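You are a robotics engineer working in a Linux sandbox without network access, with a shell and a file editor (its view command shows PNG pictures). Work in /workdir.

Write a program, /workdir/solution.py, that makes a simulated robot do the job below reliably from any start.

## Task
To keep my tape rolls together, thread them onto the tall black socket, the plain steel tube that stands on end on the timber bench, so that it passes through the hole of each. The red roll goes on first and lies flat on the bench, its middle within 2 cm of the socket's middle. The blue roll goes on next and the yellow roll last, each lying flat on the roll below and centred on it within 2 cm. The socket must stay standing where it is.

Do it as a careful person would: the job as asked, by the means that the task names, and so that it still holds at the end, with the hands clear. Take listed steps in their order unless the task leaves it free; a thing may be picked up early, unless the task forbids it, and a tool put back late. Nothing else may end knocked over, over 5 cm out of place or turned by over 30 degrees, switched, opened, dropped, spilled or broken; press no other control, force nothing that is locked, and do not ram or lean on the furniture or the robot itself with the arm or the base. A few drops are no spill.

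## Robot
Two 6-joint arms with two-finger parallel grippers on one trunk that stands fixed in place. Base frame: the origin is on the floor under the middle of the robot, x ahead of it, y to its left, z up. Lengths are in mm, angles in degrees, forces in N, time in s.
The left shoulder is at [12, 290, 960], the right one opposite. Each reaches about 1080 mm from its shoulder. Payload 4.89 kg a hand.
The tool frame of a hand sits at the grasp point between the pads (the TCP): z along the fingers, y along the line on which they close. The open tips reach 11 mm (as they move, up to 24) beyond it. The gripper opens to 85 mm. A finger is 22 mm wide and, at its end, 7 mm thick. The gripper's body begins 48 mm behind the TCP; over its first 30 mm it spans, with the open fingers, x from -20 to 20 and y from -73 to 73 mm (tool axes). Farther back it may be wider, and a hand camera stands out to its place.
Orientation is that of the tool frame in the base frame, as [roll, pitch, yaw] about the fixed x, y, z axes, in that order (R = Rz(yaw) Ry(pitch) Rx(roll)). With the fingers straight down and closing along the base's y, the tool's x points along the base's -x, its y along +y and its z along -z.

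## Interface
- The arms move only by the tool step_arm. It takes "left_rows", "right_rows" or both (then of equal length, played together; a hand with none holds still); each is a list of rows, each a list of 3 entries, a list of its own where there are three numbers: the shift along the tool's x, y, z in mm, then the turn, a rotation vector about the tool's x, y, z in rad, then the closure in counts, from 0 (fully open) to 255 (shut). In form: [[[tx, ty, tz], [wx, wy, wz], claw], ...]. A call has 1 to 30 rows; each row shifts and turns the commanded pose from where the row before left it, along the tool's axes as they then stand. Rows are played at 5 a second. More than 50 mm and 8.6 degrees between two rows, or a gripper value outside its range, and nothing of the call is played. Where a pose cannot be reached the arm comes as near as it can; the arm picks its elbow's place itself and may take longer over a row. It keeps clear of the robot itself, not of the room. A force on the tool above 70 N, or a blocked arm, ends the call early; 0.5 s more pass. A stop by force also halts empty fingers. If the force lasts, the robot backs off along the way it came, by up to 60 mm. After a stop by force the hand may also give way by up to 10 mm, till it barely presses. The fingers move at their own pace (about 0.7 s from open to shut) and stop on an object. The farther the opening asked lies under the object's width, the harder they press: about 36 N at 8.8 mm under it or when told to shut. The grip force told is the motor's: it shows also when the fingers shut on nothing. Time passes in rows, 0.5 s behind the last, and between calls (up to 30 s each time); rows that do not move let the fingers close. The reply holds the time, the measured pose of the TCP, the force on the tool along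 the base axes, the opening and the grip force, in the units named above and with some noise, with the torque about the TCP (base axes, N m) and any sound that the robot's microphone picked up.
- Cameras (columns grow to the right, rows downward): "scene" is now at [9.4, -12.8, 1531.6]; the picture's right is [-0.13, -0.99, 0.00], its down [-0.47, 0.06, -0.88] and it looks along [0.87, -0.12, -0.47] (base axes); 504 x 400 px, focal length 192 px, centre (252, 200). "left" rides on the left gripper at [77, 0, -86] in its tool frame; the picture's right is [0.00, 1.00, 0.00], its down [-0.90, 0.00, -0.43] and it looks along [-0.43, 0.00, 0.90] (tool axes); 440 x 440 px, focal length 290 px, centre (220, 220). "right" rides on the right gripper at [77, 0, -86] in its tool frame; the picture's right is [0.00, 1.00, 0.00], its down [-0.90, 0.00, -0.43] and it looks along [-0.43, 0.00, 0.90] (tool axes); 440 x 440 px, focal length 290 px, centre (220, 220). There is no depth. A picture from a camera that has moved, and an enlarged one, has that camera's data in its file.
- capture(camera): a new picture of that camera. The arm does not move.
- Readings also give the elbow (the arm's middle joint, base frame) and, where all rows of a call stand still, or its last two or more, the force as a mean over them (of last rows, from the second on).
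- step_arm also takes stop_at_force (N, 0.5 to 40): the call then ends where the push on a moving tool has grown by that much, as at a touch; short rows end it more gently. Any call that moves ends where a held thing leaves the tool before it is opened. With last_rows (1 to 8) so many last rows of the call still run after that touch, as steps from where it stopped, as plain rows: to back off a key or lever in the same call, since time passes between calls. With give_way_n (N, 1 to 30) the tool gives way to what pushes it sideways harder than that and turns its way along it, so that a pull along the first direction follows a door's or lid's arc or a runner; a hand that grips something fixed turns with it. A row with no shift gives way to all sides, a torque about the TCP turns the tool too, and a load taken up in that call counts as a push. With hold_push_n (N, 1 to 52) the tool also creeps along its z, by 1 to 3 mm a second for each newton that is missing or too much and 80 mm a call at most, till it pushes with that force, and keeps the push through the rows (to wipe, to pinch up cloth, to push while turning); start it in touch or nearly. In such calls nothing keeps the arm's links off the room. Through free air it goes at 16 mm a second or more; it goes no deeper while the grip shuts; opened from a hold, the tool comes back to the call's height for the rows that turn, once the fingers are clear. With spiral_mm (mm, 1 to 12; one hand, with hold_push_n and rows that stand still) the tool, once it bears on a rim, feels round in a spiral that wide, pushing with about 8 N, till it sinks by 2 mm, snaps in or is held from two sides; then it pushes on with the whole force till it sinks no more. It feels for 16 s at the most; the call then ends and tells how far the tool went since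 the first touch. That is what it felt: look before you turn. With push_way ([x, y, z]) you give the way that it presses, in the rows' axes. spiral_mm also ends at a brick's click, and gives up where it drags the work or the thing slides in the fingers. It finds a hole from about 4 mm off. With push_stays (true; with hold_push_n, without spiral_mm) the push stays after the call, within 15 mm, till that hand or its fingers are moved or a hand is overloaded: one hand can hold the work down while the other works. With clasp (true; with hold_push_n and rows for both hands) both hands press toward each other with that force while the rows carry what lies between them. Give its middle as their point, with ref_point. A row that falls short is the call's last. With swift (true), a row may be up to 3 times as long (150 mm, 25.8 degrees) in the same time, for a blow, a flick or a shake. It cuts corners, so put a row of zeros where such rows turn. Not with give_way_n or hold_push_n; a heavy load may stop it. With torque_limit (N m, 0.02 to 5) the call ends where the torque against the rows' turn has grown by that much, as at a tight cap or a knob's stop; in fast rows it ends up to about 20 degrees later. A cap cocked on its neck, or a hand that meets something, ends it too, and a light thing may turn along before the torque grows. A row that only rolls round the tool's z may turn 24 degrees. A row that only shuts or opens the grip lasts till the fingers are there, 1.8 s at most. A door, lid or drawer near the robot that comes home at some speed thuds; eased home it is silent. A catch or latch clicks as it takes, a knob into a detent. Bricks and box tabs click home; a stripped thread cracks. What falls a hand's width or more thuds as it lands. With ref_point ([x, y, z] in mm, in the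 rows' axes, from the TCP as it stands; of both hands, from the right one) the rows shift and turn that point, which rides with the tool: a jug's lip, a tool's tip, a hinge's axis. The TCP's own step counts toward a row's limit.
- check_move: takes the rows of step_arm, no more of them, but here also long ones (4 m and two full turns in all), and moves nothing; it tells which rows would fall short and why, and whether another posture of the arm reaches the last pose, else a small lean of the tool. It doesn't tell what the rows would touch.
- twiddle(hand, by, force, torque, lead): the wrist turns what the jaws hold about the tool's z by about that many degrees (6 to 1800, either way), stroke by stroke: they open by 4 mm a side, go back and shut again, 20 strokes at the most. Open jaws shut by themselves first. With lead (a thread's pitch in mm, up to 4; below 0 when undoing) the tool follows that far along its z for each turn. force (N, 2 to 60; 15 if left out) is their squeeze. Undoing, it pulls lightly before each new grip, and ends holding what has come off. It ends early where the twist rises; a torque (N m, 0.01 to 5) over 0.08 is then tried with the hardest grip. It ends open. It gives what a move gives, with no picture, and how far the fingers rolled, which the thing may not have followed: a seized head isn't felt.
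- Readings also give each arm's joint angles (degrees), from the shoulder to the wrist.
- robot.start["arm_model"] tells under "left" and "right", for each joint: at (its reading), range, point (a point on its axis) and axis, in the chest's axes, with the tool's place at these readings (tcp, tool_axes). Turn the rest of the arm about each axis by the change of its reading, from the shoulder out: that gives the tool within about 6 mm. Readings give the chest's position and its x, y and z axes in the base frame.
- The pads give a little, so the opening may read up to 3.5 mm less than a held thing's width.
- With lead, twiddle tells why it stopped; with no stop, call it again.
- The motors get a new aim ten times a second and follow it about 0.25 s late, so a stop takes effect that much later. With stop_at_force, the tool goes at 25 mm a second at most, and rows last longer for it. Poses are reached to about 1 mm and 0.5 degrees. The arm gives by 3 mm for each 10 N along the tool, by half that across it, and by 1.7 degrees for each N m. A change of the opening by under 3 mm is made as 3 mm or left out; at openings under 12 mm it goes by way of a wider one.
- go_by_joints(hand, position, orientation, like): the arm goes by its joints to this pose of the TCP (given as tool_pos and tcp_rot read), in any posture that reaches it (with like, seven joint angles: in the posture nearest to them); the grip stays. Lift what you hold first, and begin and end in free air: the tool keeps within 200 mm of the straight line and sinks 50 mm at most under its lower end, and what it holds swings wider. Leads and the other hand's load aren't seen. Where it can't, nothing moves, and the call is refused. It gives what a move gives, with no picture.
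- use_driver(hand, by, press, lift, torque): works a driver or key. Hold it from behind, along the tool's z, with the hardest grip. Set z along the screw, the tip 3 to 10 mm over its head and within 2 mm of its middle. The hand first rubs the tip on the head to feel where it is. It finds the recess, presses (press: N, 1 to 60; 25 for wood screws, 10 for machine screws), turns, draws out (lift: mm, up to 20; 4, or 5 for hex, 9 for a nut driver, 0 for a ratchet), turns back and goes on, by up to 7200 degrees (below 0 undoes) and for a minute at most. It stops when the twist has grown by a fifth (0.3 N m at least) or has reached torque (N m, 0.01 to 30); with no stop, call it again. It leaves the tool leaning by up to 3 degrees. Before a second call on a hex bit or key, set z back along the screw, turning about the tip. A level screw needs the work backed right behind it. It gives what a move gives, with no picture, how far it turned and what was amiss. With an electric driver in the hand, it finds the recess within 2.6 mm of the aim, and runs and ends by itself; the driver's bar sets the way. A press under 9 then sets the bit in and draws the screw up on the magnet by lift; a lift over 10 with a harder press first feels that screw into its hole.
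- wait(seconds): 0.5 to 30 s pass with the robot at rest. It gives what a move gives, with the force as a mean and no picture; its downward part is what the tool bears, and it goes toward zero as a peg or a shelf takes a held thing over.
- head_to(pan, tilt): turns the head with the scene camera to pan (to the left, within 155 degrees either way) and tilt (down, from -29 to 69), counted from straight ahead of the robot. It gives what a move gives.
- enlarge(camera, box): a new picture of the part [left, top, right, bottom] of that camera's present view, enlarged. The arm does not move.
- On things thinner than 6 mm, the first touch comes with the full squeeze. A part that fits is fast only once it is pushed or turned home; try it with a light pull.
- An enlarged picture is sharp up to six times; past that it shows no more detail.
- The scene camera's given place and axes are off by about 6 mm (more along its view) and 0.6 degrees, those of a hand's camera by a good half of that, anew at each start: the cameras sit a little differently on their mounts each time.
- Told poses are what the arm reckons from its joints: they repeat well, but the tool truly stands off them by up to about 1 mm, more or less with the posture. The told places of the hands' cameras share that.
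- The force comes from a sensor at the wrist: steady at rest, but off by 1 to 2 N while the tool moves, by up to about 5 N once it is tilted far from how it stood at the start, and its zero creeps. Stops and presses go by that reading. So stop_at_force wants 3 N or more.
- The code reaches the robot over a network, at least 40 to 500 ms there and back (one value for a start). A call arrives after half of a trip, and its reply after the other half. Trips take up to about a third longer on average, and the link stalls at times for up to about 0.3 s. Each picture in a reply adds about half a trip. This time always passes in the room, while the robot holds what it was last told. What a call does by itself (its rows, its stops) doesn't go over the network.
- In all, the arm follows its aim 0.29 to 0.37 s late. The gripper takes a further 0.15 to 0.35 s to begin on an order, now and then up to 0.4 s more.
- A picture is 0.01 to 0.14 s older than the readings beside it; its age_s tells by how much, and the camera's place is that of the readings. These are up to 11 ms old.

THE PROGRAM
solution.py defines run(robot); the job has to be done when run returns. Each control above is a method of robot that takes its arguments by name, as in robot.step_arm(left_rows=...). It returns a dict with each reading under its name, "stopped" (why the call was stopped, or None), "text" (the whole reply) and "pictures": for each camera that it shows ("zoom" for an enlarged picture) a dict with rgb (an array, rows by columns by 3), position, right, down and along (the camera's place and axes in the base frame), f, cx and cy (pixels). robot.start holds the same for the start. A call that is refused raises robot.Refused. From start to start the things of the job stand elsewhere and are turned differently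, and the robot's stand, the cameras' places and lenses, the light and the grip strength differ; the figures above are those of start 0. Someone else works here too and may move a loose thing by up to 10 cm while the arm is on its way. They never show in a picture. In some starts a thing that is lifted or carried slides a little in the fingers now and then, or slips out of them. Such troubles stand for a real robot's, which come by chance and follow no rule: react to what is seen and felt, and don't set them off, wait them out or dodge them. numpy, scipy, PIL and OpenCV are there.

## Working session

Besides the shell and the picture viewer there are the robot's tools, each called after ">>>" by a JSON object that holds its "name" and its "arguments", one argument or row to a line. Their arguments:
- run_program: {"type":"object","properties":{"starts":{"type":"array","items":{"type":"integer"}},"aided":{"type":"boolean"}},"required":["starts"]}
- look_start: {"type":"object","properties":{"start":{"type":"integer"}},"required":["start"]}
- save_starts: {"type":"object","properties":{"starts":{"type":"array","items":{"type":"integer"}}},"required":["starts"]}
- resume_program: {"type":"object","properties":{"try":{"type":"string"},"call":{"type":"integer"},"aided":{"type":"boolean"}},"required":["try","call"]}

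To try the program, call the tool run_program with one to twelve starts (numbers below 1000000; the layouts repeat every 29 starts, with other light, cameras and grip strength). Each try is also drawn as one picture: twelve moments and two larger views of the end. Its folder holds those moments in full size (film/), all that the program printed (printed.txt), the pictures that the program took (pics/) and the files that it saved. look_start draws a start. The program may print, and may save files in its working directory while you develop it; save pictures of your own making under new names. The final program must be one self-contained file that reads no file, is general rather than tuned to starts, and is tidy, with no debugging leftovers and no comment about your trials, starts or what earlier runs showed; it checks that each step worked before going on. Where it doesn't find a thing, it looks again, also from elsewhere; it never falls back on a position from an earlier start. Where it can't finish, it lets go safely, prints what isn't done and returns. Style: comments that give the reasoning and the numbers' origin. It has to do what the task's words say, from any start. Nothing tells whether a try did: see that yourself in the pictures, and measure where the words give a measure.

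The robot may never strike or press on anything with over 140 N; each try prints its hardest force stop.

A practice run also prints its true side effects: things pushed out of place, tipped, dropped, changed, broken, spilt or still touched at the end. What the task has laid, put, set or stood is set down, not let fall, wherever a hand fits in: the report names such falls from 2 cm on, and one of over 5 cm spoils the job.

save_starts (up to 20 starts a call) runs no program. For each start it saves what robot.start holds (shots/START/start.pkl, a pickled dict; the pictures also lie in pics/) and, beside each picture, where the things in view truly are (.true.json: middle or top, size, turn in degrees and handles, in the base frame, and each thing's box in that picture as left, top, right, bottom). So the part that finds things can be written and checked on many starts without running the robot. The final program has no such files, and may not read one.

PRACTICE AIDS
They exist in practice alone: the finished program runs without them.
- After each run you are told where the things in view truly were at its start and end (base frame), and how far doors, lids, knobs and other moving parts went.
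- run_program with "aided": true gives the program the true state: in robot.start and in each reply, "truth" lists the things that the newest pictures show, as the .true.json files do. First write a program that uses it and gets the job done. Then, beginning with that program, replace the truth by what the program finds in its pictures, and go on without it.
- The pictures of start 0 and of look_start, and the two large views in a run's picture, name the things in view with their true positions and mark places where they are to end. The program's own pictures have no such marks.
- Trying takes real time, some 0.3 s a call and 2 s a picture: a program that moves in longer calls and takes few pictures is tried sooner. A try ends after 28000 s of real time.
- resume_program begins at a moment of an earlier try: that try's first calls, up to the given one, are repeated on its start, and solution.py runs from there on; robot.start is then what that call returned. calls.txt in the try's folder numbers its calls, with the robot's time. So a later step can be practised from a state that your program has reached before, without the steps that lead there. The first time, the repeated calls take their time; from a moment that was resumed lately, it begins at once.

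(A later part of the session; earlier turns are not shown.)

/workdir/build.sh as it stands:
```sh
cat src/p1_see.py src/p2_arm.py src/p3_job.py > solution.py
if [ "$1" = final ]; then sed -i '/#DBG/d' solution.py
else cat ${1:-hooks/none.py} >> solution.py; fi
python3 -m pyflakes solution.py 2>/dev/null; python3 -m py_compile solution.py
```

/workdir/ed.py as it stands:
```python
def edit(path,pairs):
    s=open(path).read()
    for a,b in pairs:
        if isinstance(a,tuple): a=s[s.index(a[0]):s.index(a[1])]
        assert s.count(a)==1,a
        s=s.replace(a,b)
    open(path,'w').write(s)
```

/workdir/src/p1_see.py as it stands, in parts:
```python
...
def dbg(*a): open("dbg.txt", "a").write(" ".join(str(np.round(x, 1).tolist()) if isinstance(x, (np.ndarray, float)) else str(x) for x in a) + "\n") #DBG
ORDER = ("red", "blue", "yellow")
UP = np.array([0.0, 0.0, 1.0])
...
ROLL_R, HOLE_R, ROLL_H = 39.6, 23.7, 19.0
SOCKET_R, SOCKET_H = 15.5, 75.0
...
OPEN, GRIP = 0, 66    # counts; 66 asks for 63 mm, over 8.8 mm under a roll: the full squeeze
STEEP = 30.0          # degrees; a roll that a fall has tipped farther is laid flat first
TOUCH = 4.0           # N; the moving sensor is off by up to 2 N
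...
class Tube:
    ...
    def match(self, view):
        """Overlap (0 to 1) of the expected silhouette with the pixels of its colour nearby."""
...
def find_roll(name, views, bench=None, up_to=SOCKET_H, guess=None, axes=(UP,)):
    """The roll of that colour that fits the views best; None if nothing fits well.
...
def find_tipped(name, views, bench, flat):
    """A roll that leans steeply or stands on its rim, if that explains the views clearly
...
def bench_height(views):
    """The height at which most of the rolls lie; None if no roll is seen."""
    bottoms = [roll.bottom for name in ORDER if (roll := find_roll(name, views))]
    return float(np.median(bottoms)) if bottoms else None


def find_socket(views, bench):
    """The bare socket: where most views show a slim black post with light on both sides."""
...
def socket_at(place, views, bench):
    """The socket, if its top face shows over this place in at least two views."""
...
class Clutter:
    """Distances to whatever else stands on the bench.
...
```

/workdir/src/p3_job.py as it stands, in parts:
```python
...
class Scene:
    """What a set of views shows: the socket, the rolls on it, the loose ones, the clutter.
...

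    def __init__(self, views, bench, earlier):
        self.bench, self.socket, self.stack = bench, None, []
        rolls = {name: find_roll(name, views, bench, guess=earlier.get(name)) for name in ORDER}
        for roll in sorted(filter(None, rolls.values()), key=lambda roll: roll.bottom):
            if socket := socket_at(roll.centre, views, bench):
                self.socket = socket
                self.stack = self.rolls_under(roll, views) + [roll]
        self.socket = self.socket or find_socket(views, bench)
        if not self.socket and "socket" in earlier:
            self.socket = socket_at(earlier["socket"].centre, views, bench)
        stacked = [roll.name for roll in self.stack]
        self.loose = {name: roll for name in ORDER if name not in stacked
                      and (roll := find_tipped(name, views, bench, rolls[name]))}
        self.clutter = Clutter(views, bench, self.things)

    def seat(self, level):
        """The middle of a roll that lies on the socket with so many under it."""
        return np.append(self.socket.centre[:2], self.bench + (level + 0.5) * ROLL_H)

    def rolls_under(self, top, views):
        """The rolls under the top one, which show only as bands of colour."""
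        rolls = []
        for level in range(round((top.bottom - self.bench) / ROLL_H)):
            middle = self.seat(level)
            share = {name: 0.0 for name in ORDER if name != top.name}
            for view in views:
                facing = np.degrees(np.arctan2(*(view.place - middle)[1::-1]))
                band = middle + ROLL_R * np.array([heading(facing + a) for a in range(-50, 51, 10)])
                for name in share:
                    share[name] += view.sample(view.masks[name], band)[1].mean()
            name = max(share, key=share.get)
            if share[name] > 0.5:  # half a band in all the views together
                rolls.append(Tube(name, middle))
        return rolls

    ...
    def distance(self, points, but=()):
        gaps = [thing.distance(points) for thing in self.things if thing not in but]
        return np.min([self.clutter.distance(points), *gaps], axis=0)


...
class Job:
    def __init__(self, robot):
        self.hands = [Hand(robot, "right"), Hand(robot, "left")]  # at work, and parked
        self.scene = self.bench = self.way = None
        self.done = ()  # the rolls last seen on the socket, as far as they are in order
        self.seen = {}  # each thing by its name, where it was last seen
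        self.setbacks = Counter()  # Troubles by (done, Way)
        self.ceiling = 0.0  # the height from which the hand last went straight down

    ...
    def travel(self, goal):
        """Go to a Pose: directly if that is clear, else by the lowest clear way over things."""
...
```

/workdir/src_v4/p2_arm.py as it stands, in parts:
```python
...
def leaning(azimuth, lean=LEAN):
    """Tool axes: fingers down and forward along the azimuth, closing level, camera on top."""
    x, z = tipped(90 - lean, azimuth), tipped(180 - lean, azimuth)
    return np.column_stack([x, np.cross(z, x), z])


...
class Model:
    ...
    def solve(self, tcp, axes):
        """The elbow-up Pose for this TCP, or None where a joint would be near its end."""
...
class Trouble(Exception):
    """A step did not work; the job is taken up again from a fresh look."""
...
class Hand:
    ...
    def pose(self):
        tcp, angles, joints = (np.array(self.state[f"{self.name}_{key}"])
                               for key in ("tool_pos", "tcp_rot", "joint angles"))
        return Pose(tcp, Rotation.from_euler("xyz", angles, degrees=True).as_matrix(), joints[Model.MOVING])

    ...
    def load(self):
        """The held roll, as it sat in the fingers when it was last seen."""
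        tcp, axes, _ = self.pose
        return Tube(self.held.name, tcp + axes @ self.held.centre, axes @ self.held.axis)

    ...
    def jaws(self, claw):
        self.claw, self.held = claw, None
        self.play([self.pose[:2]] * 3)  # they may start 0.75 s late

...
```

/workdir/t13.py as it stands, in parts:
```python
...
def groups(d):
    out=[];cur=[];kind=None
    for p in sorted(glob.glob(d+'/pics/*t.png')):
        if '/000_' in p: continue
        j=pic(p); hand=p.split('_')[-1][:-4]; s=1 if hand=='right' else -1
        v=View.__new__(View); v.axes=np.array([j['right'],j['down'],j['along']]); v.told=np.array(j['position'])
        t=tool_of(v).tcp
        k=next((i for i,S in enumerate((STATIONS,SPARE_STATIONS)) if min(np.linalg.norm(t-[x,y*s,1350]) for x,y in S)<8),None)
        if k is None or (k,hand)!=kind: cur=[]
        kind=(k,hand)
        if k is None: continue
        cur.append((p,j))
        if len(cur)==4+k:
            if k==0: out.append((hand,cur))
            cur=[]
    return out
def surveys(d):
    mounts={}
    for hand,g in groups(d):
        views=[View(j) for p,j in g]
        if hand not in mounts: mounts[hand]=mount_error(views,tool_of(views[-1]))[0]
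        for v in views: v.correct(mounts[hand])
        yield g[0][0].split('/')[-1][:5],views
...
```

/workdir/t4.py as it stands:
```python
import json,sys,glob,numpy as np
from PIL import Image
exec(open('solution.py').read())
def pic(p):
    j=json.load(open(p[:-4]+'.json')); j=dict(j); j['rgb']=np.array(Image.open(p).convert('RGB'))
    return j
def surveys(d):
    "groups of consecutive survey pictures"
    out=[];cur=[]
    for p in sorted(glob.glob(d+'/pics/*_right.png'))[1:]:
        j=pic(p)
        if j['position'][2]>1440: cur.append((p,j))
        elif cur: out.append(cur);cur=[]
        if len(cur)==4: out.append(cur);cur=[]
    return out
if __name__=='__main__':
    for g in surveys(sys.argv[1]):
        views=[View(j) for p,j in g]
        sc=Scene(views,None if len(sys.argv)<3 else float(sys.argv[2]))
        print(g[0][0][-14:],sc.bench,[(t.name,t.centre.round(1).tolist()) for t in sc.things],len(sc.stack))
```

```bash
cd /workdir && ls runs/020_start13/pics/*.png | xargs -n1 basename | tr '\n' ' '; awk '$4=="capture" && $1>140 {n++; print n,$1,$2}' runs/020_start13/calls.txt | sed -n 26,42p
```

```text
171_left.png 174_right.png 176_right.png 178_right.png 181_right.png 187_right.png 189_right.png 193_right.png 198_right.png 206_right.png 208_right.png 210_right.png 212_right.png 215_right.png 217_right.png 221_right.png 224_right.png 227_right.png 231_right.png 233_right.png 235_right.png 237_right.png 240_right.png 242_right.png 246_right.png 250_right.png 252_right.png 255_right.png 257_right.png 259_right.png 261_right.png 265_right.png 271_right.png 273_right.png 275_right.png 277_right.png 279_right.png 281_right.png 283_right.png 286_right.png 288_right.png 293_left.png 295_left.png 297_left.png 299_left.png 302_left.png 304_left.png 306_left.png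 308_left.png 310_left.png 312_left.png 315_left.png 317_left.png 319_left.png 321_left.png 323_left.png 325_left.png 327_left.png 329_left.png 335_right.png 337_right.png 339_right.png 341_right.png 343_right.png 345_right.png 347_right.png 349_right.png 352_right.png 26 214 443.7
27 216 446.0
28 218 448.6
29 220 454.3
30 222 458.5
31 226 464.9
32 231 476.4
33 233 479.0
34 235 481.3
35 237 483.9
36 239 487.5
37 241 490.1
38 243 492.6
39 245 495.4
40 247 498.1
41 252 513.5
42 254 516.2
```

```bash
cd /workdir && P=runs/020_start13/pics; python3 - <<'EOF'
from PIL import Image
P='/workdir/runs/020_start13/pics/'
import json,numpy as np
W=Image.new('RGB',(1600,800))
for i,n in enumerate(['271_right','273_right','275_right','277_right','279_right','283_right','286_right','295_left']):
    j=json.load(open(P+n+'.json')); A=np.array([j['right'],j['down'],j['along']]); l=A@(np.array([850,-18,1120])-j['position'])
    u,v=j['cx']+j['f']*l[0]/l[2],j['cy']+j['f']*l[1]/l[2]
    W.paste(Image.open(P+n+'.png').convert('RGB').crop((int(u-50),int(v-50),int(u+50),int(v+50))).resize((400,400),Image.LANCZOS),(400*(i%4),400*(i//4)))
W.save('/workdir/v/s.png')
EOF
```

```text
(no output)
```

View /workdir/v/s.png

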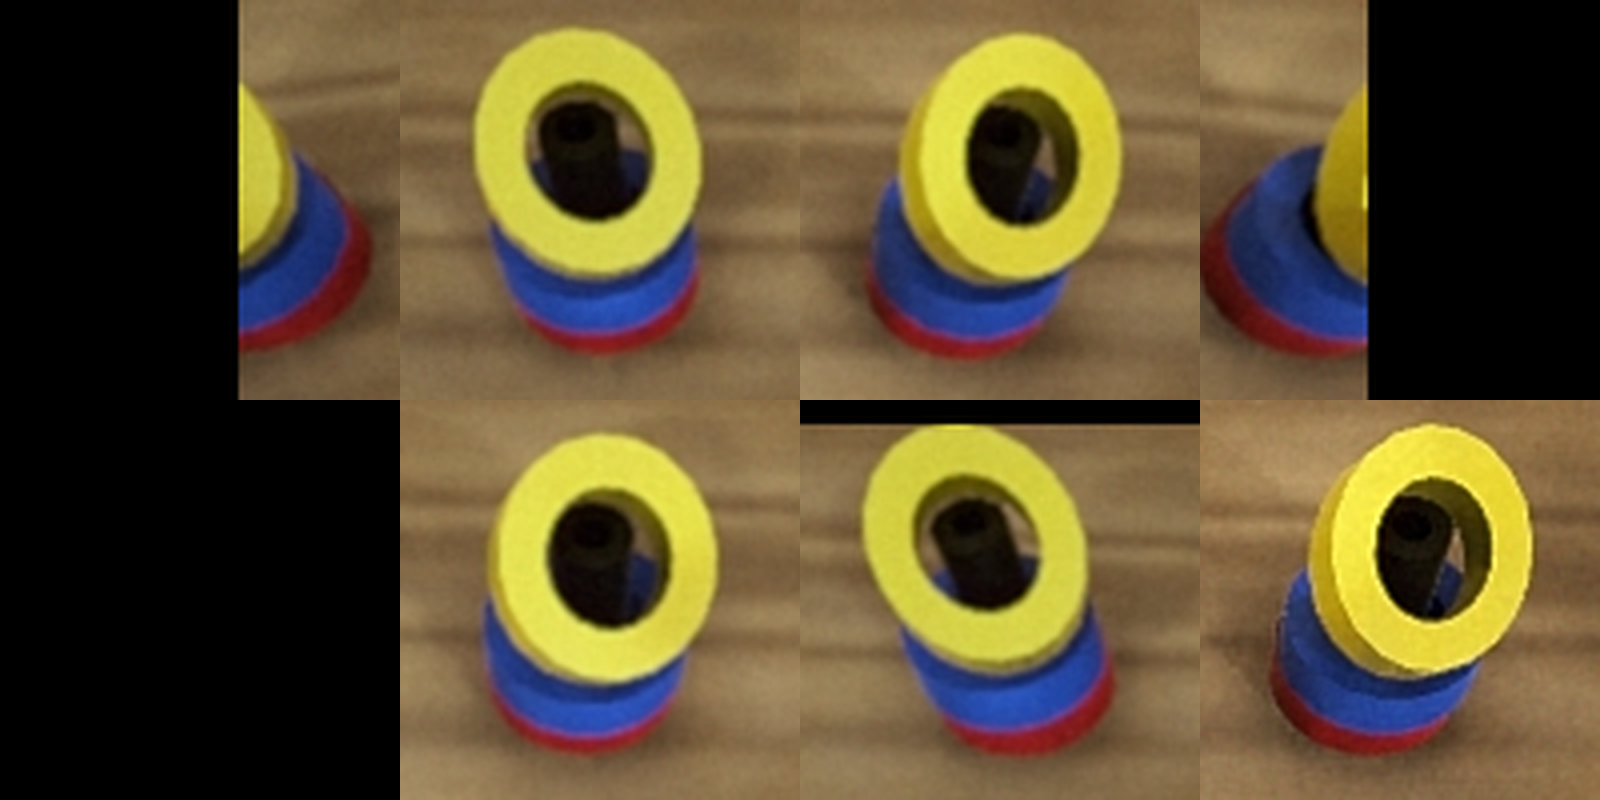

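```bash
cd /workdir && cat > t19.py <<'EOF'
import sys,time
from t13 import *
d=sys.argv[1]
known={};bench=None
for n,views in surveys(d):
    bench=bench or bench_height(views)
    t=time.time()
    flat={name:find_roll(name,views,bench,guess=known.get(name)) for name in ORDER}
    t1=time.time()
    tip={name:find_tipped(name,views,bench,flat[name]) for name in ORDER}
    print(n,round(t1-t,1),round(time.time()-t1,1))
    for name in ORDER:
        for r in {id(x):x for x in (flat[name],tip[name])}.values():
            if r:
                s=socket_at(r.centre,views,bench)
                print('   ',name,r.centre.round(1),round(r.tilt),round(r.bottom-bench,1),[round(r.match(v),2) for v in views],s and s.centre.round(1))
    t4.Clutter=lambda *a:True
    sc=Scene(views,bench,known)
    print('    scene',[(t.name,t.centre.round().tolist(),round(t.tilt)) for t in sc.things],len(sc.stack))
    known.update({t.name:t for t in sc.things})
EOF
sed -i "s#if '/000_' in p: continue#if '/000_' in p: continue#" t13.py; python3 t19.py runs/020_start13
```

```text
174_r 1.0 2.6
    red [ 856.4  -14.9 1079.4] 0 -0.7 [np.float64(0.42), np.float64(0.71), np.float64(0.73), np.float64(0.6)] [ 851.2  -16.3 1108.1]
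    blue [ 829.4  -89.3 1080.1] 0 0.0 [np.float64(0.89), np.float64(0.91), np.float64(0.86), np.float64(0.0)] None
    yellow [ 680.6  -45.6 1080.9] 0 0.8 [np.float64(0.73), np.float64(0.88), np.float64(0.87), np.float64(0.11)] None
    scene [('blue', [829.0, -89.0, 1080.0], 0), ('yellow', [681.0, -46.0, 1081.0], 0), ('red', [856.0, -15.0, 1079.0], 0), ('socket', [851.0, -16.0, 1108.0], 0)] 1
206_r 1.1 1.5
    red [ 856.   -14.1 1080.8] 0 0.7 [np.float64(0.51), np.float64(0.74), np.float64(0.73), np.float64(0.6)] [ 851.3  -15.8 1108.1]
    blue [ 661.9  142.9 1080.4] 0 0.3 [np.float64(0.0), np.float64(0.92), np.float64(0.9), np.float64(0.9)] None
    yellow [ 680.6  -45.6 1080.9] 0 0.8 [np.float64(0.73), np.float64(0.88), np.float64(0.89), np.float64(0.12)] None
    scene [('blue', [662.0, 143.0, 1080.0], 0), ('yellow', [681.0, -46.0, 1081.0], 0), ('red', [856.0, -14.0, 1081.0], 0), ('socket', [851.0, -16.0, 1108.0], 0)] 1
231_r 1.0 2.1
    blue [ 851.5  -15.  1100.5] 0 20.4 [np.float64(0.4), np.float64(0.75), np.float64(0.75), np.float64(0.5)] [ 851.1  -15.8 1108.1]
    yellow [ 681.2  -45.5 1080.3] 0 0.2 [np.float64(0.72), np.float64(0.88), np.float64(0.87), np.float64(0.12)] None
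    scene [('yellow', [681.0, -45.0, 1080.0], 0), ('red', [851.0, -16.0, 1080.0], 0), ('blue', [852.0, -15.0, 1101.0], 0), ('socket', [851.0, -16.0, 1108.0], 0)] 2
250_r 1.0 2.0
    blue [ 852.   -15.3 1099.4] 0 19.3 [np.float64(0.37), np.float64(0.76), np.float64(0.76), np.float64(0.5)] [ 851.4  -16.3 1108.1]
    yellow [ 686.9  -60.3 1080.3] 0 0.2 [np.float64(0.85), np.float64(0.86), np.float64(0.89), np.float64(0.0)] None
    scene [('yellow', [687.0, -60.0, 1080.0], 0), ('red', [851.0, -16.0, 1080.0], 0), ('blue', [852.0, -15.0, 1099.0], 0), ('socket', [851.0, -16.0, 1108.0], 0)] 2
271_r 0.9 2.8
    blue [ 852.   -15.3 1099.4] 0 19.3 [np.float64(0.27), np.float64(0.46), np.float64(0.53), np.float64(0.48)] [ 843.   -18.3 1108.1]
    yellow [ 848.6  -20.8 1140.7] 0 60.6 [np.float64(0.14), np.float64(0.72), np.float64(0.74), np.float64(0.16)] [ 841.2  -17.3 1108.1]
    yellow [ 848.   -20.7 1140.8] 32 41.1 [np.float64(0.19), np.float64(0.91), np.float64(0.94), np.float64(0.14)] None
    scene [('red', [841.0, -17.0, 1080.0], 0), ('blue', [841.0, -17.0, 1099.0], 0), ('blue', [841.0, -17.0, 1118.0], 0), ('yellow', [849.0, -21.0, 1141.0], 0), ('socket', [841.0, -17.0, 1108.0], 0)] 4
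293_l 0.7 2.1
    yellow [ 847.5  -17.9 1138.7] 0 58.6 [np.float64(0.0), np.float64(0.76), np.float64(0.7), np.float64(0.44)] [ 848.8  -15.2 1108.1]
    yellow [ 847.4  -18.4 1141.6] 33 41.3 [np.float64(0.0), np.float64(0.92), np.float64(0.93), np.float64(0.5)] [ 849.7  -14.6 1108.1]
    scene [('red', [849.0, -15.0, 1080.0], 0), ('blue', [849.0, -15.0, 1099.0], 0), ('blue', [849.0, -15.0, 1118.0], 0), ('yellow', [847.0, -18.0, 1139.0], 0), ('socket', [849.0, -15.0, 1108.0], 0)] 4
312_l 0.7 2.1
    yellow [ 847.5  -17.9 1138.7] 0 58.6 [np.float64(0.0), np.float64(0.77), np.float64(0.73), np.float64(0.44)] None
    yellow [ 847.3  -18.1 1141.9] 33 41.9 [np.float64(0.0), np.float64(0.92), np.float64(0.95), np.float64(0.5)] None
    scene [('yellow', [847.0, -18.0, 1142.0], 33)] 0
335_r 0.8 1.6
    yellow [ 847.7  -20.7 1141. ] 33 40.9 [np.float64(0.1), np.float64(0.92), np.float64(0.91), np.float64(0.15)] None
    scene [('yellow', [848.0, -21.0, 1141.0], 33), ('socket', [842.0, -18.0, 1108.0], 0)] 0
```

```bash
cd /workdir && python3 - <<'EOF'
from ed import edit
edit('src/p1_see.py',[
("STEEP = 30.0          # degrees; a roll that a fall has tipped farther is laid flat first",
 "STEEP = 25.0          # degrees; a roll that a fall has tipped farther is laid flat first"),
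])
edit('src/p3_job.py',[
(("    def __init__(self, views, bench, earlier):", "    def seat(self, level):"),
'''    def __init__(self, views, bench, earlier):
        self.bench, self.socket, self.stack = bench, None, []
        flat = {name: find_roll(name, views, bench, guess=earlier.get(name)) for name in ORDER}
        rolls = [roll for name in ORDER if (roll := find_tipped(name, views, bench, flat[name]))]
        for roll in sorted(rolls, key=lambda roll: roll.centre[2]):
            if roll.tilt < STEEP and (socket := socket_at(roll.centre, views, bench)):
                self.socket = socket
                count = round((roll.bottom - bench) / ROLL_H)
                self.stack = self.rolls_under(roll, count, views) + [roll]
            elif roll.tilt >= STEEP and (socket := earlier.get("socket")):
                # Caught on the socket's top, a roll hangs by 28 degrees or more. It hides
                # that top, but shows that the socket still stands where it was last seen.
                if roll.distance(socket.centre + UP * SOCKET_H / 2) < SOCKET_R:
                    self.socket = socket
                    self.stack = self.rolls_under(roll, ORDER.index(roll.name), views)
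        self.socket = self.socket or find_socket(views, bench)
        if not self.socket and "socket" in earlier:
            self.socket = socket_at(earlier["socket"].centre, views, bench)
        stacked = [roll.name for roll in self.stack]
        self.loose = {roll.name: roll for roll in rolls if roll.name not in stacked}
        self.clutter = Clutter(views, bench, self.things)

'''),
('''    def rolls_under(self, top, views):
        """The rolls under the top one, which show only as bands of colour."""
        rolls = []
        for level in range(round((top.bottom - self.bench) / ROLL_H)):
''','''    def rolls_under(self, top, count, views):
        """The rolls on so many levels under the top one; they show only as bands of colour."""
        rolls = []
        for level in range(count):
'''),
])
EOF
cat > hooks/hang.py <<'EOF'
# each roll is let go once, in mid-carry, 12 to 34 mm short of the socket
def HOOK(job, picks, places): return picks, places
N = set()
_thread = Job.thread
def thread(self, hold):
    hand, n = self.hand, len(self.scene.stack)
    if n not in N:
        N.add(n)
        rng = np.random.default_rng(int(hand.pose.tcp[1] ** 2))
        short = rng.uniform(12, 34)
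        back = (hand.pose.tcp - hold.high.tcp) * [1, 1, 0]
        at = hold.high.tcp + short * back / np.linalg.norm(back)
        az = np.degrees(np.arctan2(*hold.high.axes[1::-1, 2]))
        ps = [p for d in (0, 5, -5, 10, -10, 20, -20) if (p := hand.model.solve(at, leaning(az + d))) and p.side == hand.pose.side]
        if ps:
            dbg("STAGE", float(short))
            self.travel(ps[0])
            hand.jaws(OPEN)
            raise Trouble(f"staged drop {short:.0f} mm short")
    _thread(self, hold)
Job.thread = thread
EOF
sh build.sh hooks/none.py; python3 t19.py runs/020_start13 | grep scene; time python3 t13.py new 'runs/00[789]_*' 'runs/01[0-8]_*' | cut -c1-260
```

```text
    scene [('blue', [829.0, -89.0, 1080.0], 0), ('yellow', [681.0, -46.0, 1081.0], 0), ('red', [856.0, -15.0, 1079.0], 0), ('socket', [851.0, -16.0, 1108.0], 0)] 1
    scene [('blue', [662.0, 143.0, 1080.0], 0), ('yellow', [681.0, -46.0, 1081.0], 0), ('red', [856.0, -14.0, 1081.0], 0), ('socket', [851.0, -16.0, 1108.0], 0)] 1
    scene [('yellow', [681.0, -45.0, 1080.0], 0), ('red', [851.0, -16.0, 1080.0], 0), ('blue', [852.0, -15.0, 1101.0], 0), ('socket', [851.0, -16.0, 1108.0], 0)] 2
    scene [('yellow', [687.0, -60.0, 1080.0], 0), ('red', [851.0, -16.0, 1080.0], 0), ('blue', [852.0, -15.0, 1099.0], 0), ('socket', [851.0, -16.0, 1108.0], 0)] 2
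    scene [('yellow', [848.0, -21.0, 1141.0], 32), ('red', [851.0, -16.0, 1080.0], 0), ('blue', [851.0, -16.0, 1099.0], 0), ('socket', [851.0, -16.0, 1108.0], 0)] 2
    scene [('yellow', [847.0, -18.0, 1142.0], 33), ('red', [851.0, -16.0, 1080.0], 0), ('blue', [851.0, -16.0, 1099.0], 0), ('socket', [851.0, -16.0, 1108.0], 0)] 2
    scene [('yellow', [847.0, -18.0, 1142.0], 33), ('red', [851.0, -16.0, 1080.0], 0), ('blue', [851.0, -16.0, 1099.0], 0), ('socket', [851.0, -16.0, 1108.0], 0)] 2
    scene [('yellow', [848.0, -21.0, 1141.0], 33), ('red', [851.0, -16.0, 1080.0], 0), ('blue', [851.0, -16.0, 1099.0], 0), ('socket', [851.0, -16.0, 1108.0], 0)] 2
009_start13 087_r ['red', 'blue']  [] {'yellow': [669, -42, 1082, 0], 'red': [851, -16, 1081, 0], 'blue': [856, -16, 1101, 4], 'socket': [851, -16, 1109, 0]}
010_start11 066_r ['red', 'blue']  [] {'yellow': [627, 29, 1081, 0], 'red': [820, 38, 1080, 0], 'blue': [823, 39, 1098, 5], 'socket': [820, 38, 1108, 0]}
010_start19 089_r ['red', 'blue']  [] {'yellow': [650, -35, 1080, 0], 'red': [876, 4, 1080, 0], 'blue': [879, 3, 1100, 4], 'socket': [876, 4, 1108, 0]}
010_start19 110_r ['red', 'blue']  [] {'yellow': [642, -44, 1080, 0], 'red': [876, 4, 1080, 0], 'blue': [879, 3, 1100, 4], 'socket': [876, 4, 1108, 0]}
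010_start21 063_r ['red', 'blue']  [] {'yellow': [628, 61, 1080, 0], 'red': [766, -15, 1080, 0], 'blue': [768, -15, 1099, 5], 'socket': [766, -15, 1108, 0]}
014_start37 067_r ['red', 'blue']  [] {'yellow': [633, 1, 1079, 0], 'red': [809, 35, 1078, 0], 'blue': [811, 35, 1095, 9], 'socket': [809, 35, 1106, 0]}
015_start0 059_r []  [] {'red': [696, -37, 1092, 21], 'blue': [792, -167, 1079, 0], 'yellow': [649, 0, 1081, 0], 'socket': [746, -18, 1107, 0]}
      was [] ['socket'] {'red': [697, -36, 1088], 'blue': [793, -167, 1078], 'yellow': [649, 0, 1081]}
015_start0 086_l []  [] {'red': [694, -37, 1091, 21], 'blue': [791, -167, 1078, 0], 'yellow': [649, -1, 1076, 0], 'socket': [744, -20, 1107, 0]}
      was [] ['socket'] {'red': [695, -36, 1086], 'blue': [791, -167, 1078], 'yellow': [649, -1, 1079]}
015_start0 180_r ['red']  [] {'blue': [697, -66, 1093, 0], 'yellow': [650, 0, 1081, 0], 'red': [749, -18, 1079, 0], 'socket': [747, -19, 1107, 0]}
      was [] ['socket', 'red'] {'blue': [697, -66, 1093], 'yellow': [650, 0, 1081]}
015_start3 034_r []  [] {'red': [690, -120, 1092, 20], 'blue': [807, -278, 1082, 0], 'yellow': [651, -74, 1080, 0], 'socket': [908, -96, 1108, 0]}
015_start8 034_r []  [] {'red': [678, -35, 1093, 20], 'blue': [798, -98, 1080, 0], 'yellow': [636, 3, 1080, 0], 'socket': [817, 37, 1109, 0]}
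015_start9 100_r ['red']  [] {'blue': [811, -5, 1095, 0], 'yellow': [662, 39, 1081, 0], 'red': [877, 1, 1081, 0], 'socket': [875, 0, 1108, 0]}
      was [] ['socket', 'red'] {'blue': [811, -5, 1095], 'yellow': [662, 39, 1081]}
015_start9 125_l ['red']  [] {'blue': [815, -7, 1096, 0], 'yellow': [663, 37, 1081, 0], 'red': [878, -1, 1081, 0], 'socket': [879, -2, 1108, 0]}
      was [] ['socket', 'red'] {'blue': [815, -7, 1096], 'yellow': [663, 37, 1081]}
015_start9 147_l ['red']  [] {'blue': [815, -8, 1095, 20], 'yellow': [663, 37, 1081, 0], 'red': [878, -1, 1081, 0], 'socket': [879, -2, 1108, 0]}
      was [] ['socket', 'red'] {'blue': [814, -7, 1097], 'yellow': [664, 37, 1080]}
015_start9 170_r ['red']  [] {'blue': [814, -5, 1094, 20], 'yellow': [662, 39, 1080, 0], 'red': [877, 1, 1080, 0], 'socket': [875, 0, 1108, 0]}
      was [] ['socket', 'red'] {'blue': [812, -5, 1094], 'yellow': [662, 39, 1080]}
016_start2 092_r ['red']  [] {'blue': [703, -107, 1109, 90], 'yellow': [643, -63, 1080, 0], 'red': [797, -57, 1079, 0], 'socket': [795, -58, 1108, 0]}
016_start2 116_l ['red']  [] {'blue': [704, -109, 1109, 89], 'yellow': [644, -64, 1080, 0], 'red': [798, -59, 1079, 0], 'socket': [796, -60, 1108, 0]}
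016_start2 140_l ['red']  [] {'blue': [704, -109, 1109, 89], 'yellow': [644, -64, 1080, 0], 'red': [798, -59, 1079, 0], 'socket': [796, -60, 1108, 0]}
016_start2 163_r ['red']  [] {'blue': [703, -107, 1109, 90], 'yellow': [643, -63, 1080, 0], 'red': [797, -57, 1080, 0], 'socket': [795, -58, 1108, 0]}
016_start2 184_r ['red']  [] {'blue': [704, -107, 1108, 90], 'yellow': [643, -63, 1080, 0], 'red': [797, -57, 1079, 0], 'socket': [795, -58, 1108, 0]}
016_start2 206_l ['red']  [] {'blue': [704, -109, 1109, 89], 'yellow': [645, -64, 1080, 0], 'red': [798, -59, 1079, 0], 'socket': [796, -60, 1108, 0]}
016_start20 139_r ['red', 'blue']  [] {'yellow': [814, 23, 1107, 39], 'red': [868, 8, 1081, 0], 'blue': [870, 7, 1103, 0], 'socket': [868, 8, 1109, 0]}
016_start20 162_l ['red', 'blue']  [] {'yellow': [812, 25, 1102, 48], 'red': [863, 8, 1081, 0], 'blue': [870, 7, 1103, 0], 'socket': [863, 8, 1109, 0]}
016_start20 183_l ['red', 'blue']  [] {'yellow': [812, 25, 1102, 48], 'red': [864, 7, 1081, 0], 'blue': [871, 9, 1096, 0], 'socket': [864, 7, 1109, 0]}
016_start7 250_l ['red', 'blue']  [] {'yellow': [757, -39, 1099, 36], 'red': [826, -30, 1080, 0], 'blue': [830, -30, 1099, 0], 'socket': [826, -30, 1108, 0]}
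017_start2 093_r ['red']  [] {'blue': [703, -106, 1109, 90], 'yellow': [643, -63, 1080, 0], 'red': [797, -57, 1079, 0], 'socket': [794, -58, 1108, 0]}
018_start10 087_r ['red']  [] {'blue': [817, -72, 1111, 66], 'yellow': [657, 42, 1080, 0], 'red': [804, -34, 1078, 0], 'socket': [803, -35, 1107, 0]}
018_start10 112_l ['red']  [] {'blue': [819, -71, 1111, 67], 'yellow': [657, 44, 1080, 0], 'red': [803, -35, 1079, 0], 'socket': [803, -35, 1107, 0]}
018_start10 134_l ['red']  [] {'blue': [819, -71, 1111, 67], 'yellow': [657, 44, 1080, 0], 'red': [803, -35, 1079, 0], 'socket': [803, -35, 1107, 0]}
018_start10 157_r ['red']  [] {'blue': [819, -71, 1111, 67], 'yellow': [657, 42, 1080, 0], 'red': [803, -35, 1079, 0], 'socket': [803, -35, 1107, 0]}
018_start16 139_r ['red', 'blue']  [] {'yellow': [838, 23, 1104, 51], 'red': [890, 4, 1079, 0], 'blue': [892, 2, 1099, 0], 'socket': [890, 4, 1107, 0]}
018_start7 175_r ['red', 'blue']  [] {'yellow': [770, -21, 1103, 31], 'red': [825, -31, 1080, 0], 'blue': [827, -32, 1099, 0], 'socket': [825, -31, 1108, 0]}
405 surveys
real	8m1.112s
user	15m21.361s
sys	0m4.012s
```

```bash
cd /workdir && sh build.sh hooks/hang.py && tail -5 solution.py
```

```text
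            self.travel(ps[0])
            hand.jaws(OPEN)
            raise Trouble(f"staged drop {short:.0f} mm short")
    _thread(self, hold)
Job.thread = thread
```

>>> {"name": "run_program", "arguments": {
  "starts": [1,4,6,11,14,18]
}}

```text
start 1: the program ran to its end; ended at 626 s after 254 calls; force stops 0; side effects: none; picture: runs/021_start1/film.png
truly, at the start (base frame, mm): tape roll middle [718.0, 197.0, 1080.0], turned -107.0 degrees; tape roll middle [848.0, -126.0, 1080.0], turned -100.0 degrees; tape roll middle [687.0, 74.0, 1080.0], turned 40.0 degrees; impact socket middle [856.0, -1.0, 1107.0], turned -90.0 degrees; shop rag middle [694.0, -200.0, 1071.0], its own corners [[641.0, -101.0, 1071.0], [649.0, -300.0, 1071.0], [654.0, -302.0, 1073.0], [642.0, -104.0, 1074.0]], 52% lying open
truly, at the end (base frame, mm): tape roll middle [856.0, 5.0, 1080.0], turned 135.0 degrees; tape roll middle [857.0, -3.0, 1099.0], turned 71.0 degrees; tape roll middle [855.0, -2.0, 1118.0], turned 118.0 degrees; impact socket middle [856.0, -2.0, 1107.0], turned -90.0 degrees; shop rag middle [694.0, -200.0, 1071.0], its own corners [[641.0, -101.0, 1071.0], [649.0, -300.0, 1071.0], [654.0, -302.0, 1073.0], [642.0, -104.0, 1074.0]], 52% lying open; hardware pack middle [770.0, -400.0, 1125.0], turned -76.0 degrees; screwdriver middle [680.0, 790.0, 1084.0], turned -90.0 degrees; funnel middle [720.0, 600.0, 1140.0], turned -90.0 degrees; flashlight middle [732.0, 720.0, 1088.0], turned -90.0 degrees
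truly, parts that move: tackle box lid latch turns from 0 (shut) to 70 (open) degrees: 0 at the start, 0 to 0 on the way, 0 at the end; tackle box top drawer slides from 0 (shut) to 134 (open) mm: 0 at the start, 0 to 0 on the way, 0 at the end; tackle box second drawer slides from 0 (shut) to 134 (open) mm: 0 at the start, 0 to 0 on the way, 0 at the end; tackle box bottom drawer slides from 0 (shut) to 134 (open) mm: 0 at the start, 0 to 0 on the way, 0 at the end; black tool case lid turns from 0 (shut) to 105 (open) degrees: -0 at the start, -0 to -0 on the way, -0 at the end
staged drop 13 mm short
the red roll slipped out of the fingers
staged drop 27 mm short
the yellow roll slipped out of the fingers
the yellow roll slipped out of the fingers
staged drop 24 mm short
the yellow roll slipped out of the fingers
the yellow roll slipped out of the fingers
Done: the red, blue and yellow rolls lie on the socket in that order.

start 4: the program ran to its end; ended at 324 s after 162 calls; force stops 0; side effects: none; picture: runs/021_start4/film.png
truly, at the start (base frame, mm): tape roll middle [799.0, 199.0, 1080.0], turned 75.0 degrees; tape roll middle [853.0, -115.0, 1080.0], turned 17.0 degrees; tape roll middle [708.0, -30.0, 1080.0], turned 143.0 degrees; impact socket middle [874.0, 10.0, 1107.0], turned -90.0 degrees; shop rag middle [694.0, -200.0, 1071.0], its own corners [[641.0, -101.0, 1071.0], [649.0, -300.0, 1071.0], [654.0, -302.0, 1073.0], [642.0, -104.0, 1074.0]], 52% lying open; polish tin middle [720.0, 310.0, 1130.0], turned -90.0 degrees
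truly, at the end (base frame, mm): tape roll middle [877.0, 16.0, 1080.0], turned -14.0 degrees; tape roll middle [872.0, 10.0, 1099.0], turned -5.0 degrees; tape roll middle [872.0, 10.0, 1118.0], turned 50.0 degrees; impact socket middle [874.0, 9.0, 1107.0], turned -89.0 degrees; shop rag middle [694.0, -200.0, 1071.0], its own corners [[641.0, -101.0, 1071.0], [649.0, -300.0, 1071.0], [654.0, -302.0, 1073.0], [642.0, -104.0, 1074.0]], 52% lying open; hardware pack middle [770.0, -400.0, 1125.0], turned -76.0 degrees; screwdriver middle [680.0, 790.0, 1084.0], turned -90.0 degrees; funnel middle [720.0, 600.0, 1140.0], turned -90.0 degrees; flashlight middle [733.0, 720.0, 1088.0], turned -90.0 degrees
truly, parts that move: tackle box second drawer slides from 0 (shut) to 134 (open) mm: 0 at the start, 0 to 0 on the way, 0 at the end; tackle box top drawer slides from 0 (shut) to 134 (open) mm: 0 at the start, 0 to 0 on the way, 0 at the end; tackle box lid latch turns from 0 (shut) to 70 (open) degrees: 0 at the start, 0 to 0 on the way, 0 at the end; tackle box bottom drawer slides from 0 (shut) to 134 (open) mm: 0 at the start, 0 to 0 on the way, 0 at the end; black tool case lid turns from 0 (shut) to 105 (open) degrees: -0 at the start, -0 to -0 on the way, -0 at the end
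staged drop 12 mm short
the blue roll slipped out of the fingers
staged drop 29 mm short
staged drop 21 mm short
Done: the red, blue and yellow rolls lie on the socket in that order.

start 6: the program ran to its end; ended at 287 s after 142 calls; force stops 0; side effects: none; picture: runs/021_start6/film.png
truly, at the start (base frame, mm): tape roll middle [689.0, 243.0, 1080.0], turned 76.0 degrees; tape roll middle [807.0, -91.0, 1079.0], turned -138.0 degrees; tape roll middle [662.0, 8.0, 1080.0], turned 67.0 degrees; impact socket middle [930.0, -2.0, 1107.0], turned -90.0 degrees; shop rag middle [644.0, -150.0, 1071.0], its own corners [[591.0, -51.0, 1071.0], [599.0, -250.0, 1071.0], [604.0, -252.0, 1073.0], [592.0, -54.0, 1074.0]], 52% lying open; polish tin middle [670.0, 360.0, 1130.0], turned -90.0 degrees
truly, at the end (base frame, mm): tape roll middle [934.0, 2.0, 1080.0], turned 51.0 degrees; tape roll middle [931.0, -1.0, 1099.0], turned 20.0 degrees; tape roll middle [928.0, -1.0, 1118.0], turned 46.0 degrees; impact socket middle [930.0, -2.0, 1107.0], turned -90.0 degrees; hardware pack middle [720.0, -350.0, 1125.0], turned -76.0 degrees; shop rag middle [644.0, -150.0, 1071.0], its own corners [[591.0, -51.0, 1071.0], [599.0, -250.0, 1071.0], [604.0, -252.0, 1073.0], [592.0, -54.0, 1074.0]], 52% lying open; funnel middle [670.0, 650.0, 1140.0], turned -90.0 degrees; flashlight middle [682.0, 770.0, 1088.0], turned -90.0 degrees; tackle box lid latch middle [783.0, 650.0, 1295.0], turned to 0.0 degrees (shut 0.0, open 70.0); wax tin middle [680.0, 520.0, 1135.0], turned -90.0 degrees; tape roll middle [823.0, -550.0, 1203.0], turned -90.0 degrees; clamp middle [900.0, -285.0, 1195.0], turned -90.0 degrees; screwdriver middle [630.0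, -670.0, 1085.0], turned -90.0 degrees
truly, parts that move: tackle box lid latch turns from 0 (shut) to 70 (open) degrees: 0 at the start, 0 to 0 on the way, 0 at the end; tackle box second drawer slides from 0 (shut) to 134 (open) mm: 0 at the start, 0 to 0 on the way, 0 at the end; tackle box top drawer slides from 0 (shut) to 134 (open) mm: 0 at the start, 0 to 0 on the way, 0 at the end; tackle box bottom drawer slides from 0 (shut) to 134 (open) mm: 0 at the start, 0 to 0 on the way, 0 at the end; black tool case lid turns from 0 (shut) to 105 (open) degrees: -0 at the start, -0 to -0 on the way, -0 at the end
the red roll slipped out of the fingers
staged drop 23 mm short
staged drop 13 mm short
Done: the red, blue and yellow rolls lie on the socket in that order.

start 11: the program ran to its end; ended at 313 s after 155 calls; force stops 0; side effects: tape roll was let fall 5 cm into its place; picture: runs/021_start11/film.png
truly, at the start (base frame, mm): tape roll middle [756.0, 242.0, 1080.0], turned -48.0 degrees; timber bench middle part top [810.0, 590.0, 1070.0], turned -90.0 degrees; tape roll middle [787.0, -78.0, 1080.0], turned -97.0 degrees; tape roll middle [626.0, 30.0, 1080.0], turned 170.0 degrees; impact socket middle [824.0, 38.0, 1107.0], turned -90.0 degrees; shop rag middle [644.0, -150.0, 1071.0], its own corners [[591.0, -51.0, 1071.0], [599.0, -250.0, 1071.0], [604.0, -252.0, 1073.0], [592.0, -54.0, 1074.0]], 52% lying open; funnel middle [670.0, 650.0, 1140.0], turned -90.0 degrees; wax tin middle [680.0, 520.0, 1135.0], turned -90.0 degrees; flashlight middle [683.0, 770.0, 1088.0], turned -90.0 degrees; screwdriver middle [630.0, 840.0, 1084.0], turned -90.0 degrees; tackle box lid latch middle [783.0, 650.0, 1295.0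], turned to 0.0 degrees (shut 0.0, open 70.0)
truly, at the end (base frame, mm): tape roll middle [826.0, 43.0, 1080.0], turned 108.0 degrees; timber bench middle part top [810.0, 590.0, 1070.0], turned -90.0 degrees; tape roll middle [827.0, 40.0, 1099.0], turned 10.0 degrees; tape roll middle [822.0, 38.0, 1118.0], turned -12.0 degrees; impact socket middle [824.0, 38.0, 1107.0], turned -90.0 degrees; hardware pack middle [720.0, -350.0, 1125.0], turned -76.0 degrees; shop rag middle [644.0, -150.0, 1071.0], its own corners [[591.0, -51.0, 1071.0], [599.0, -250.0, 1071.0], [604.0, -252.0, 1073.0], [592.0, -54.0, 1074.0]], 52% lying open; funnel middle [670.0, 650.0, 1140.0], turned -90.0 degrees; flashlight middle [683.0, 770.0, 1088.0], turned -90.0 degrees; screwdriver middle [630.0, 840.0, 1084.0], turned -90.0 degrees; tackle box lid latch middle [783.0, 650.0, 1295.0], turned to 0.0 degrees (shut 0.0, open 70.0); wax tin middle [680.0, 520.0, 1135.0], turned -90.0 degrees; clamp middle [900.0, -285.0, 1195.0], turned -90.0 degrees; tape roll middle [823.0, -550.0, 1203.0], turned -90.0 degrees; screwdriver middle [630.0, -670.0, 1085.0], turned -90.0 degrees
truly, parts that move: tackle box lid latch turns from 0 (shut) to 70 (open) degrees: 0 at the start, 0 to 0 on the way, 0 at the end; tackle box top drawer slides from 0 (shut) to 134 (open) mm: 0 at the start, 0 to 0 on the way, 0 at the end; tackle box second drawer slides from 0 (shut) to 134 (open) mm: 0 at the start, 0 to 0 on the way, 0 at the end; tackle box bottom drawer slides from 0 (shut) to 134 (open) mm: 0 at the start, 0 to 0 on the way, 0 at the end; black tool case lid turns from 0 (shut) to 105 (open) degrees: -0 at the start, -0 to -0 on the way, -0 at the end
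staged drop 19 mm short
staged drop 33 mm short
staged drop 29 mm short
Done: the red, blue and yellow rolls lie on the socket in that order.

start 14: the program ran to its end; ended at 558 s after 258 calls; force stops 0; side effects: none; picture: runs/021_start14/film.png
truly, at the start (base frame, mm): tape roll middle [758.0, 156.0, 1080.0], turned 92.0 degrees; tape roll middle [820.0, -70.0, 1080.0], turned -90.0 degrees; tape roll middle [700.0, 50.0, 1080.0], turned -90.0 degrees; impact socket middle [808.0, 25.0, 1107.0], turned -90.0 degrees; shop rag middle [694.0, -150.0, 1071.0], its own corners [[641.0, -51.0, 1071.0], [649.0, -250.0, 1071.0], [654.0, -252.0, 1073.0], [642.0, -54.0, 1074.0]], 52% lying open
truly, at the end (base frame, mm): tape roll middle [808.0, 30.0, 1080.0], turned 22.0 degrees; tape roll middle [809.0, 25.0, 1099.0], turned 134.0 degrees; tape roll middle [806.0, 25.0, 1118.0], turned -107.0 degrees; impact socket middle [808.0, 25.0, 1107.0], turned -90.0 degrees; hardware pack middle [770.0, -350.0, 1125.0], turned -76.0 degrees; shop rag middle [694.0, -150.0, 1071.0], its own corners [[641.0, -51.0, 1071.0], [649.0, -250.0, 1071.0], [654.0, -252.0, 1073.0], [642.0, -54.0, 1074.0]], 52% lying open; funnel middle [720.0, 650.0, 1140.0], turned -90.0 degrees; wax tin middle [730.0, 520.0, 1135.0], turned -90.0 degrees
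truly, parts that move: black tool case lid turns from 0 (shut) to 105 (open) degrees: -0 at the start, -0 to -0 on the way, -0 at the end
the red roll slipped out of the fingers
staged drop 22 mm short
staged drop 31 mm short
the yellow roll slipped out of the fingers
staged drop 25 mm short
the yellow roll slipped out of the fingers
Done: the red, blue and yellow rolls lie on the socket in that order.

start 18: the program ran to its end; ended at 266 s after 145 calls; force stops 0; side effects: none; picture: runs/021_start18/film.png
truly, at the start (base frame, mm): tape roll middle [751.0, 239.0, 1080.0], turned 33.0 degrees; tape roll middle [776.0, -111.0, 1079.0], turned -86.0 degrees; tape roll middle [661.0, 32.0, 1080.0], turned 132.0 degrees; impact socket middle [841.0, 33.0, 1107.0], turned -90.0 degrees; shop rag middle [644.0, -150.0, 1071.0], its own corners [[591.0, -51.0, 1071.0], [599.0, -250.0, 1071.0], [604.0, -252.0, 1073.0], [592.0, -54.0, 1074.0]], 52% lying open; polish tin middle [670.0, 360.0, 1130.0], turned -90.0 degrees
truly, at the end (base frame, mm): tape roll middle [842.0, 35.0, 1080.0], turned 25.0 degrees; tape roll middle [840.0, 33.0, 1099.0], turned 57.0 degrees; tape roll middle [840.0, 32.0, 1118.0], turned 2.0 degrees; impact socket middle [841.0, 32.0, 1107.0], turned -90.0 degrees; hardware pack middle [720.0, -350.0, 1125.0], turned -76.0 degrees; shop rag middle [644.0, -150.0, 1071.0], its own corners [[591.0, -51.0, 1071.0], [599.0, -250.0, 1071.0], [604.0, -252.0, 1073.0], [592.0, -54.0, 1074.0]], 52% lying open; funnel middle [670.0, 650.0, 1140.0], turned -90.0 degrees; flashlight middle [683.0, 770.0, 1088.0], turned -90.0 degrees; screwdriver middle [630.0, 840.0, 1084.0], turned -90.0 degrees; tackle box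 lid latch middle [783.0, 650.0, 1295.0], turned to 0.0 degrees (shut 0.0, open 70.0); wax tin middle [680.0, 520.0, 1135.0], turned -90.0 degrees; tape roll middle [823.0, -550.0, 1203.0], turned -90.0 degrees; clamp middle [900.0, -285.0, 1195.0], turned -90.0 degrees; screwdriver middle [630.0, -670.0, 1085.0], turned -90.0 degrees
truly, parts that move: tackle box lid latch turns from 0 (shut) to 70 (open) degrees: 0 at the start, 0 to 0 on the way, 0 at the end; tackle box top drawer slides from 0 (shut) to 134 (open) mm: 0 at the start, 0 to 0 on the way, 0 at the end; tackle box second drawer slides from 0 (shut) to 134 (open) mm: 0 at the start, 0 to 0 on the way, 0 at the end; tackle box bottom drawer slides from 0 (shut) to 134 (open) mm: 0 at the start, 0 to 0 on the way, 0 at the end; black tool case lid turns from 0 (shut) to 105 (open) degrees: -0 at the start, -0 to -0 on the way, -0 at the end
staged drop 24 mm short
staged drop 24 mm short
staged drop 20 mm short
Done: the red, blue and yellow rolls lie on the socket in that order.
```

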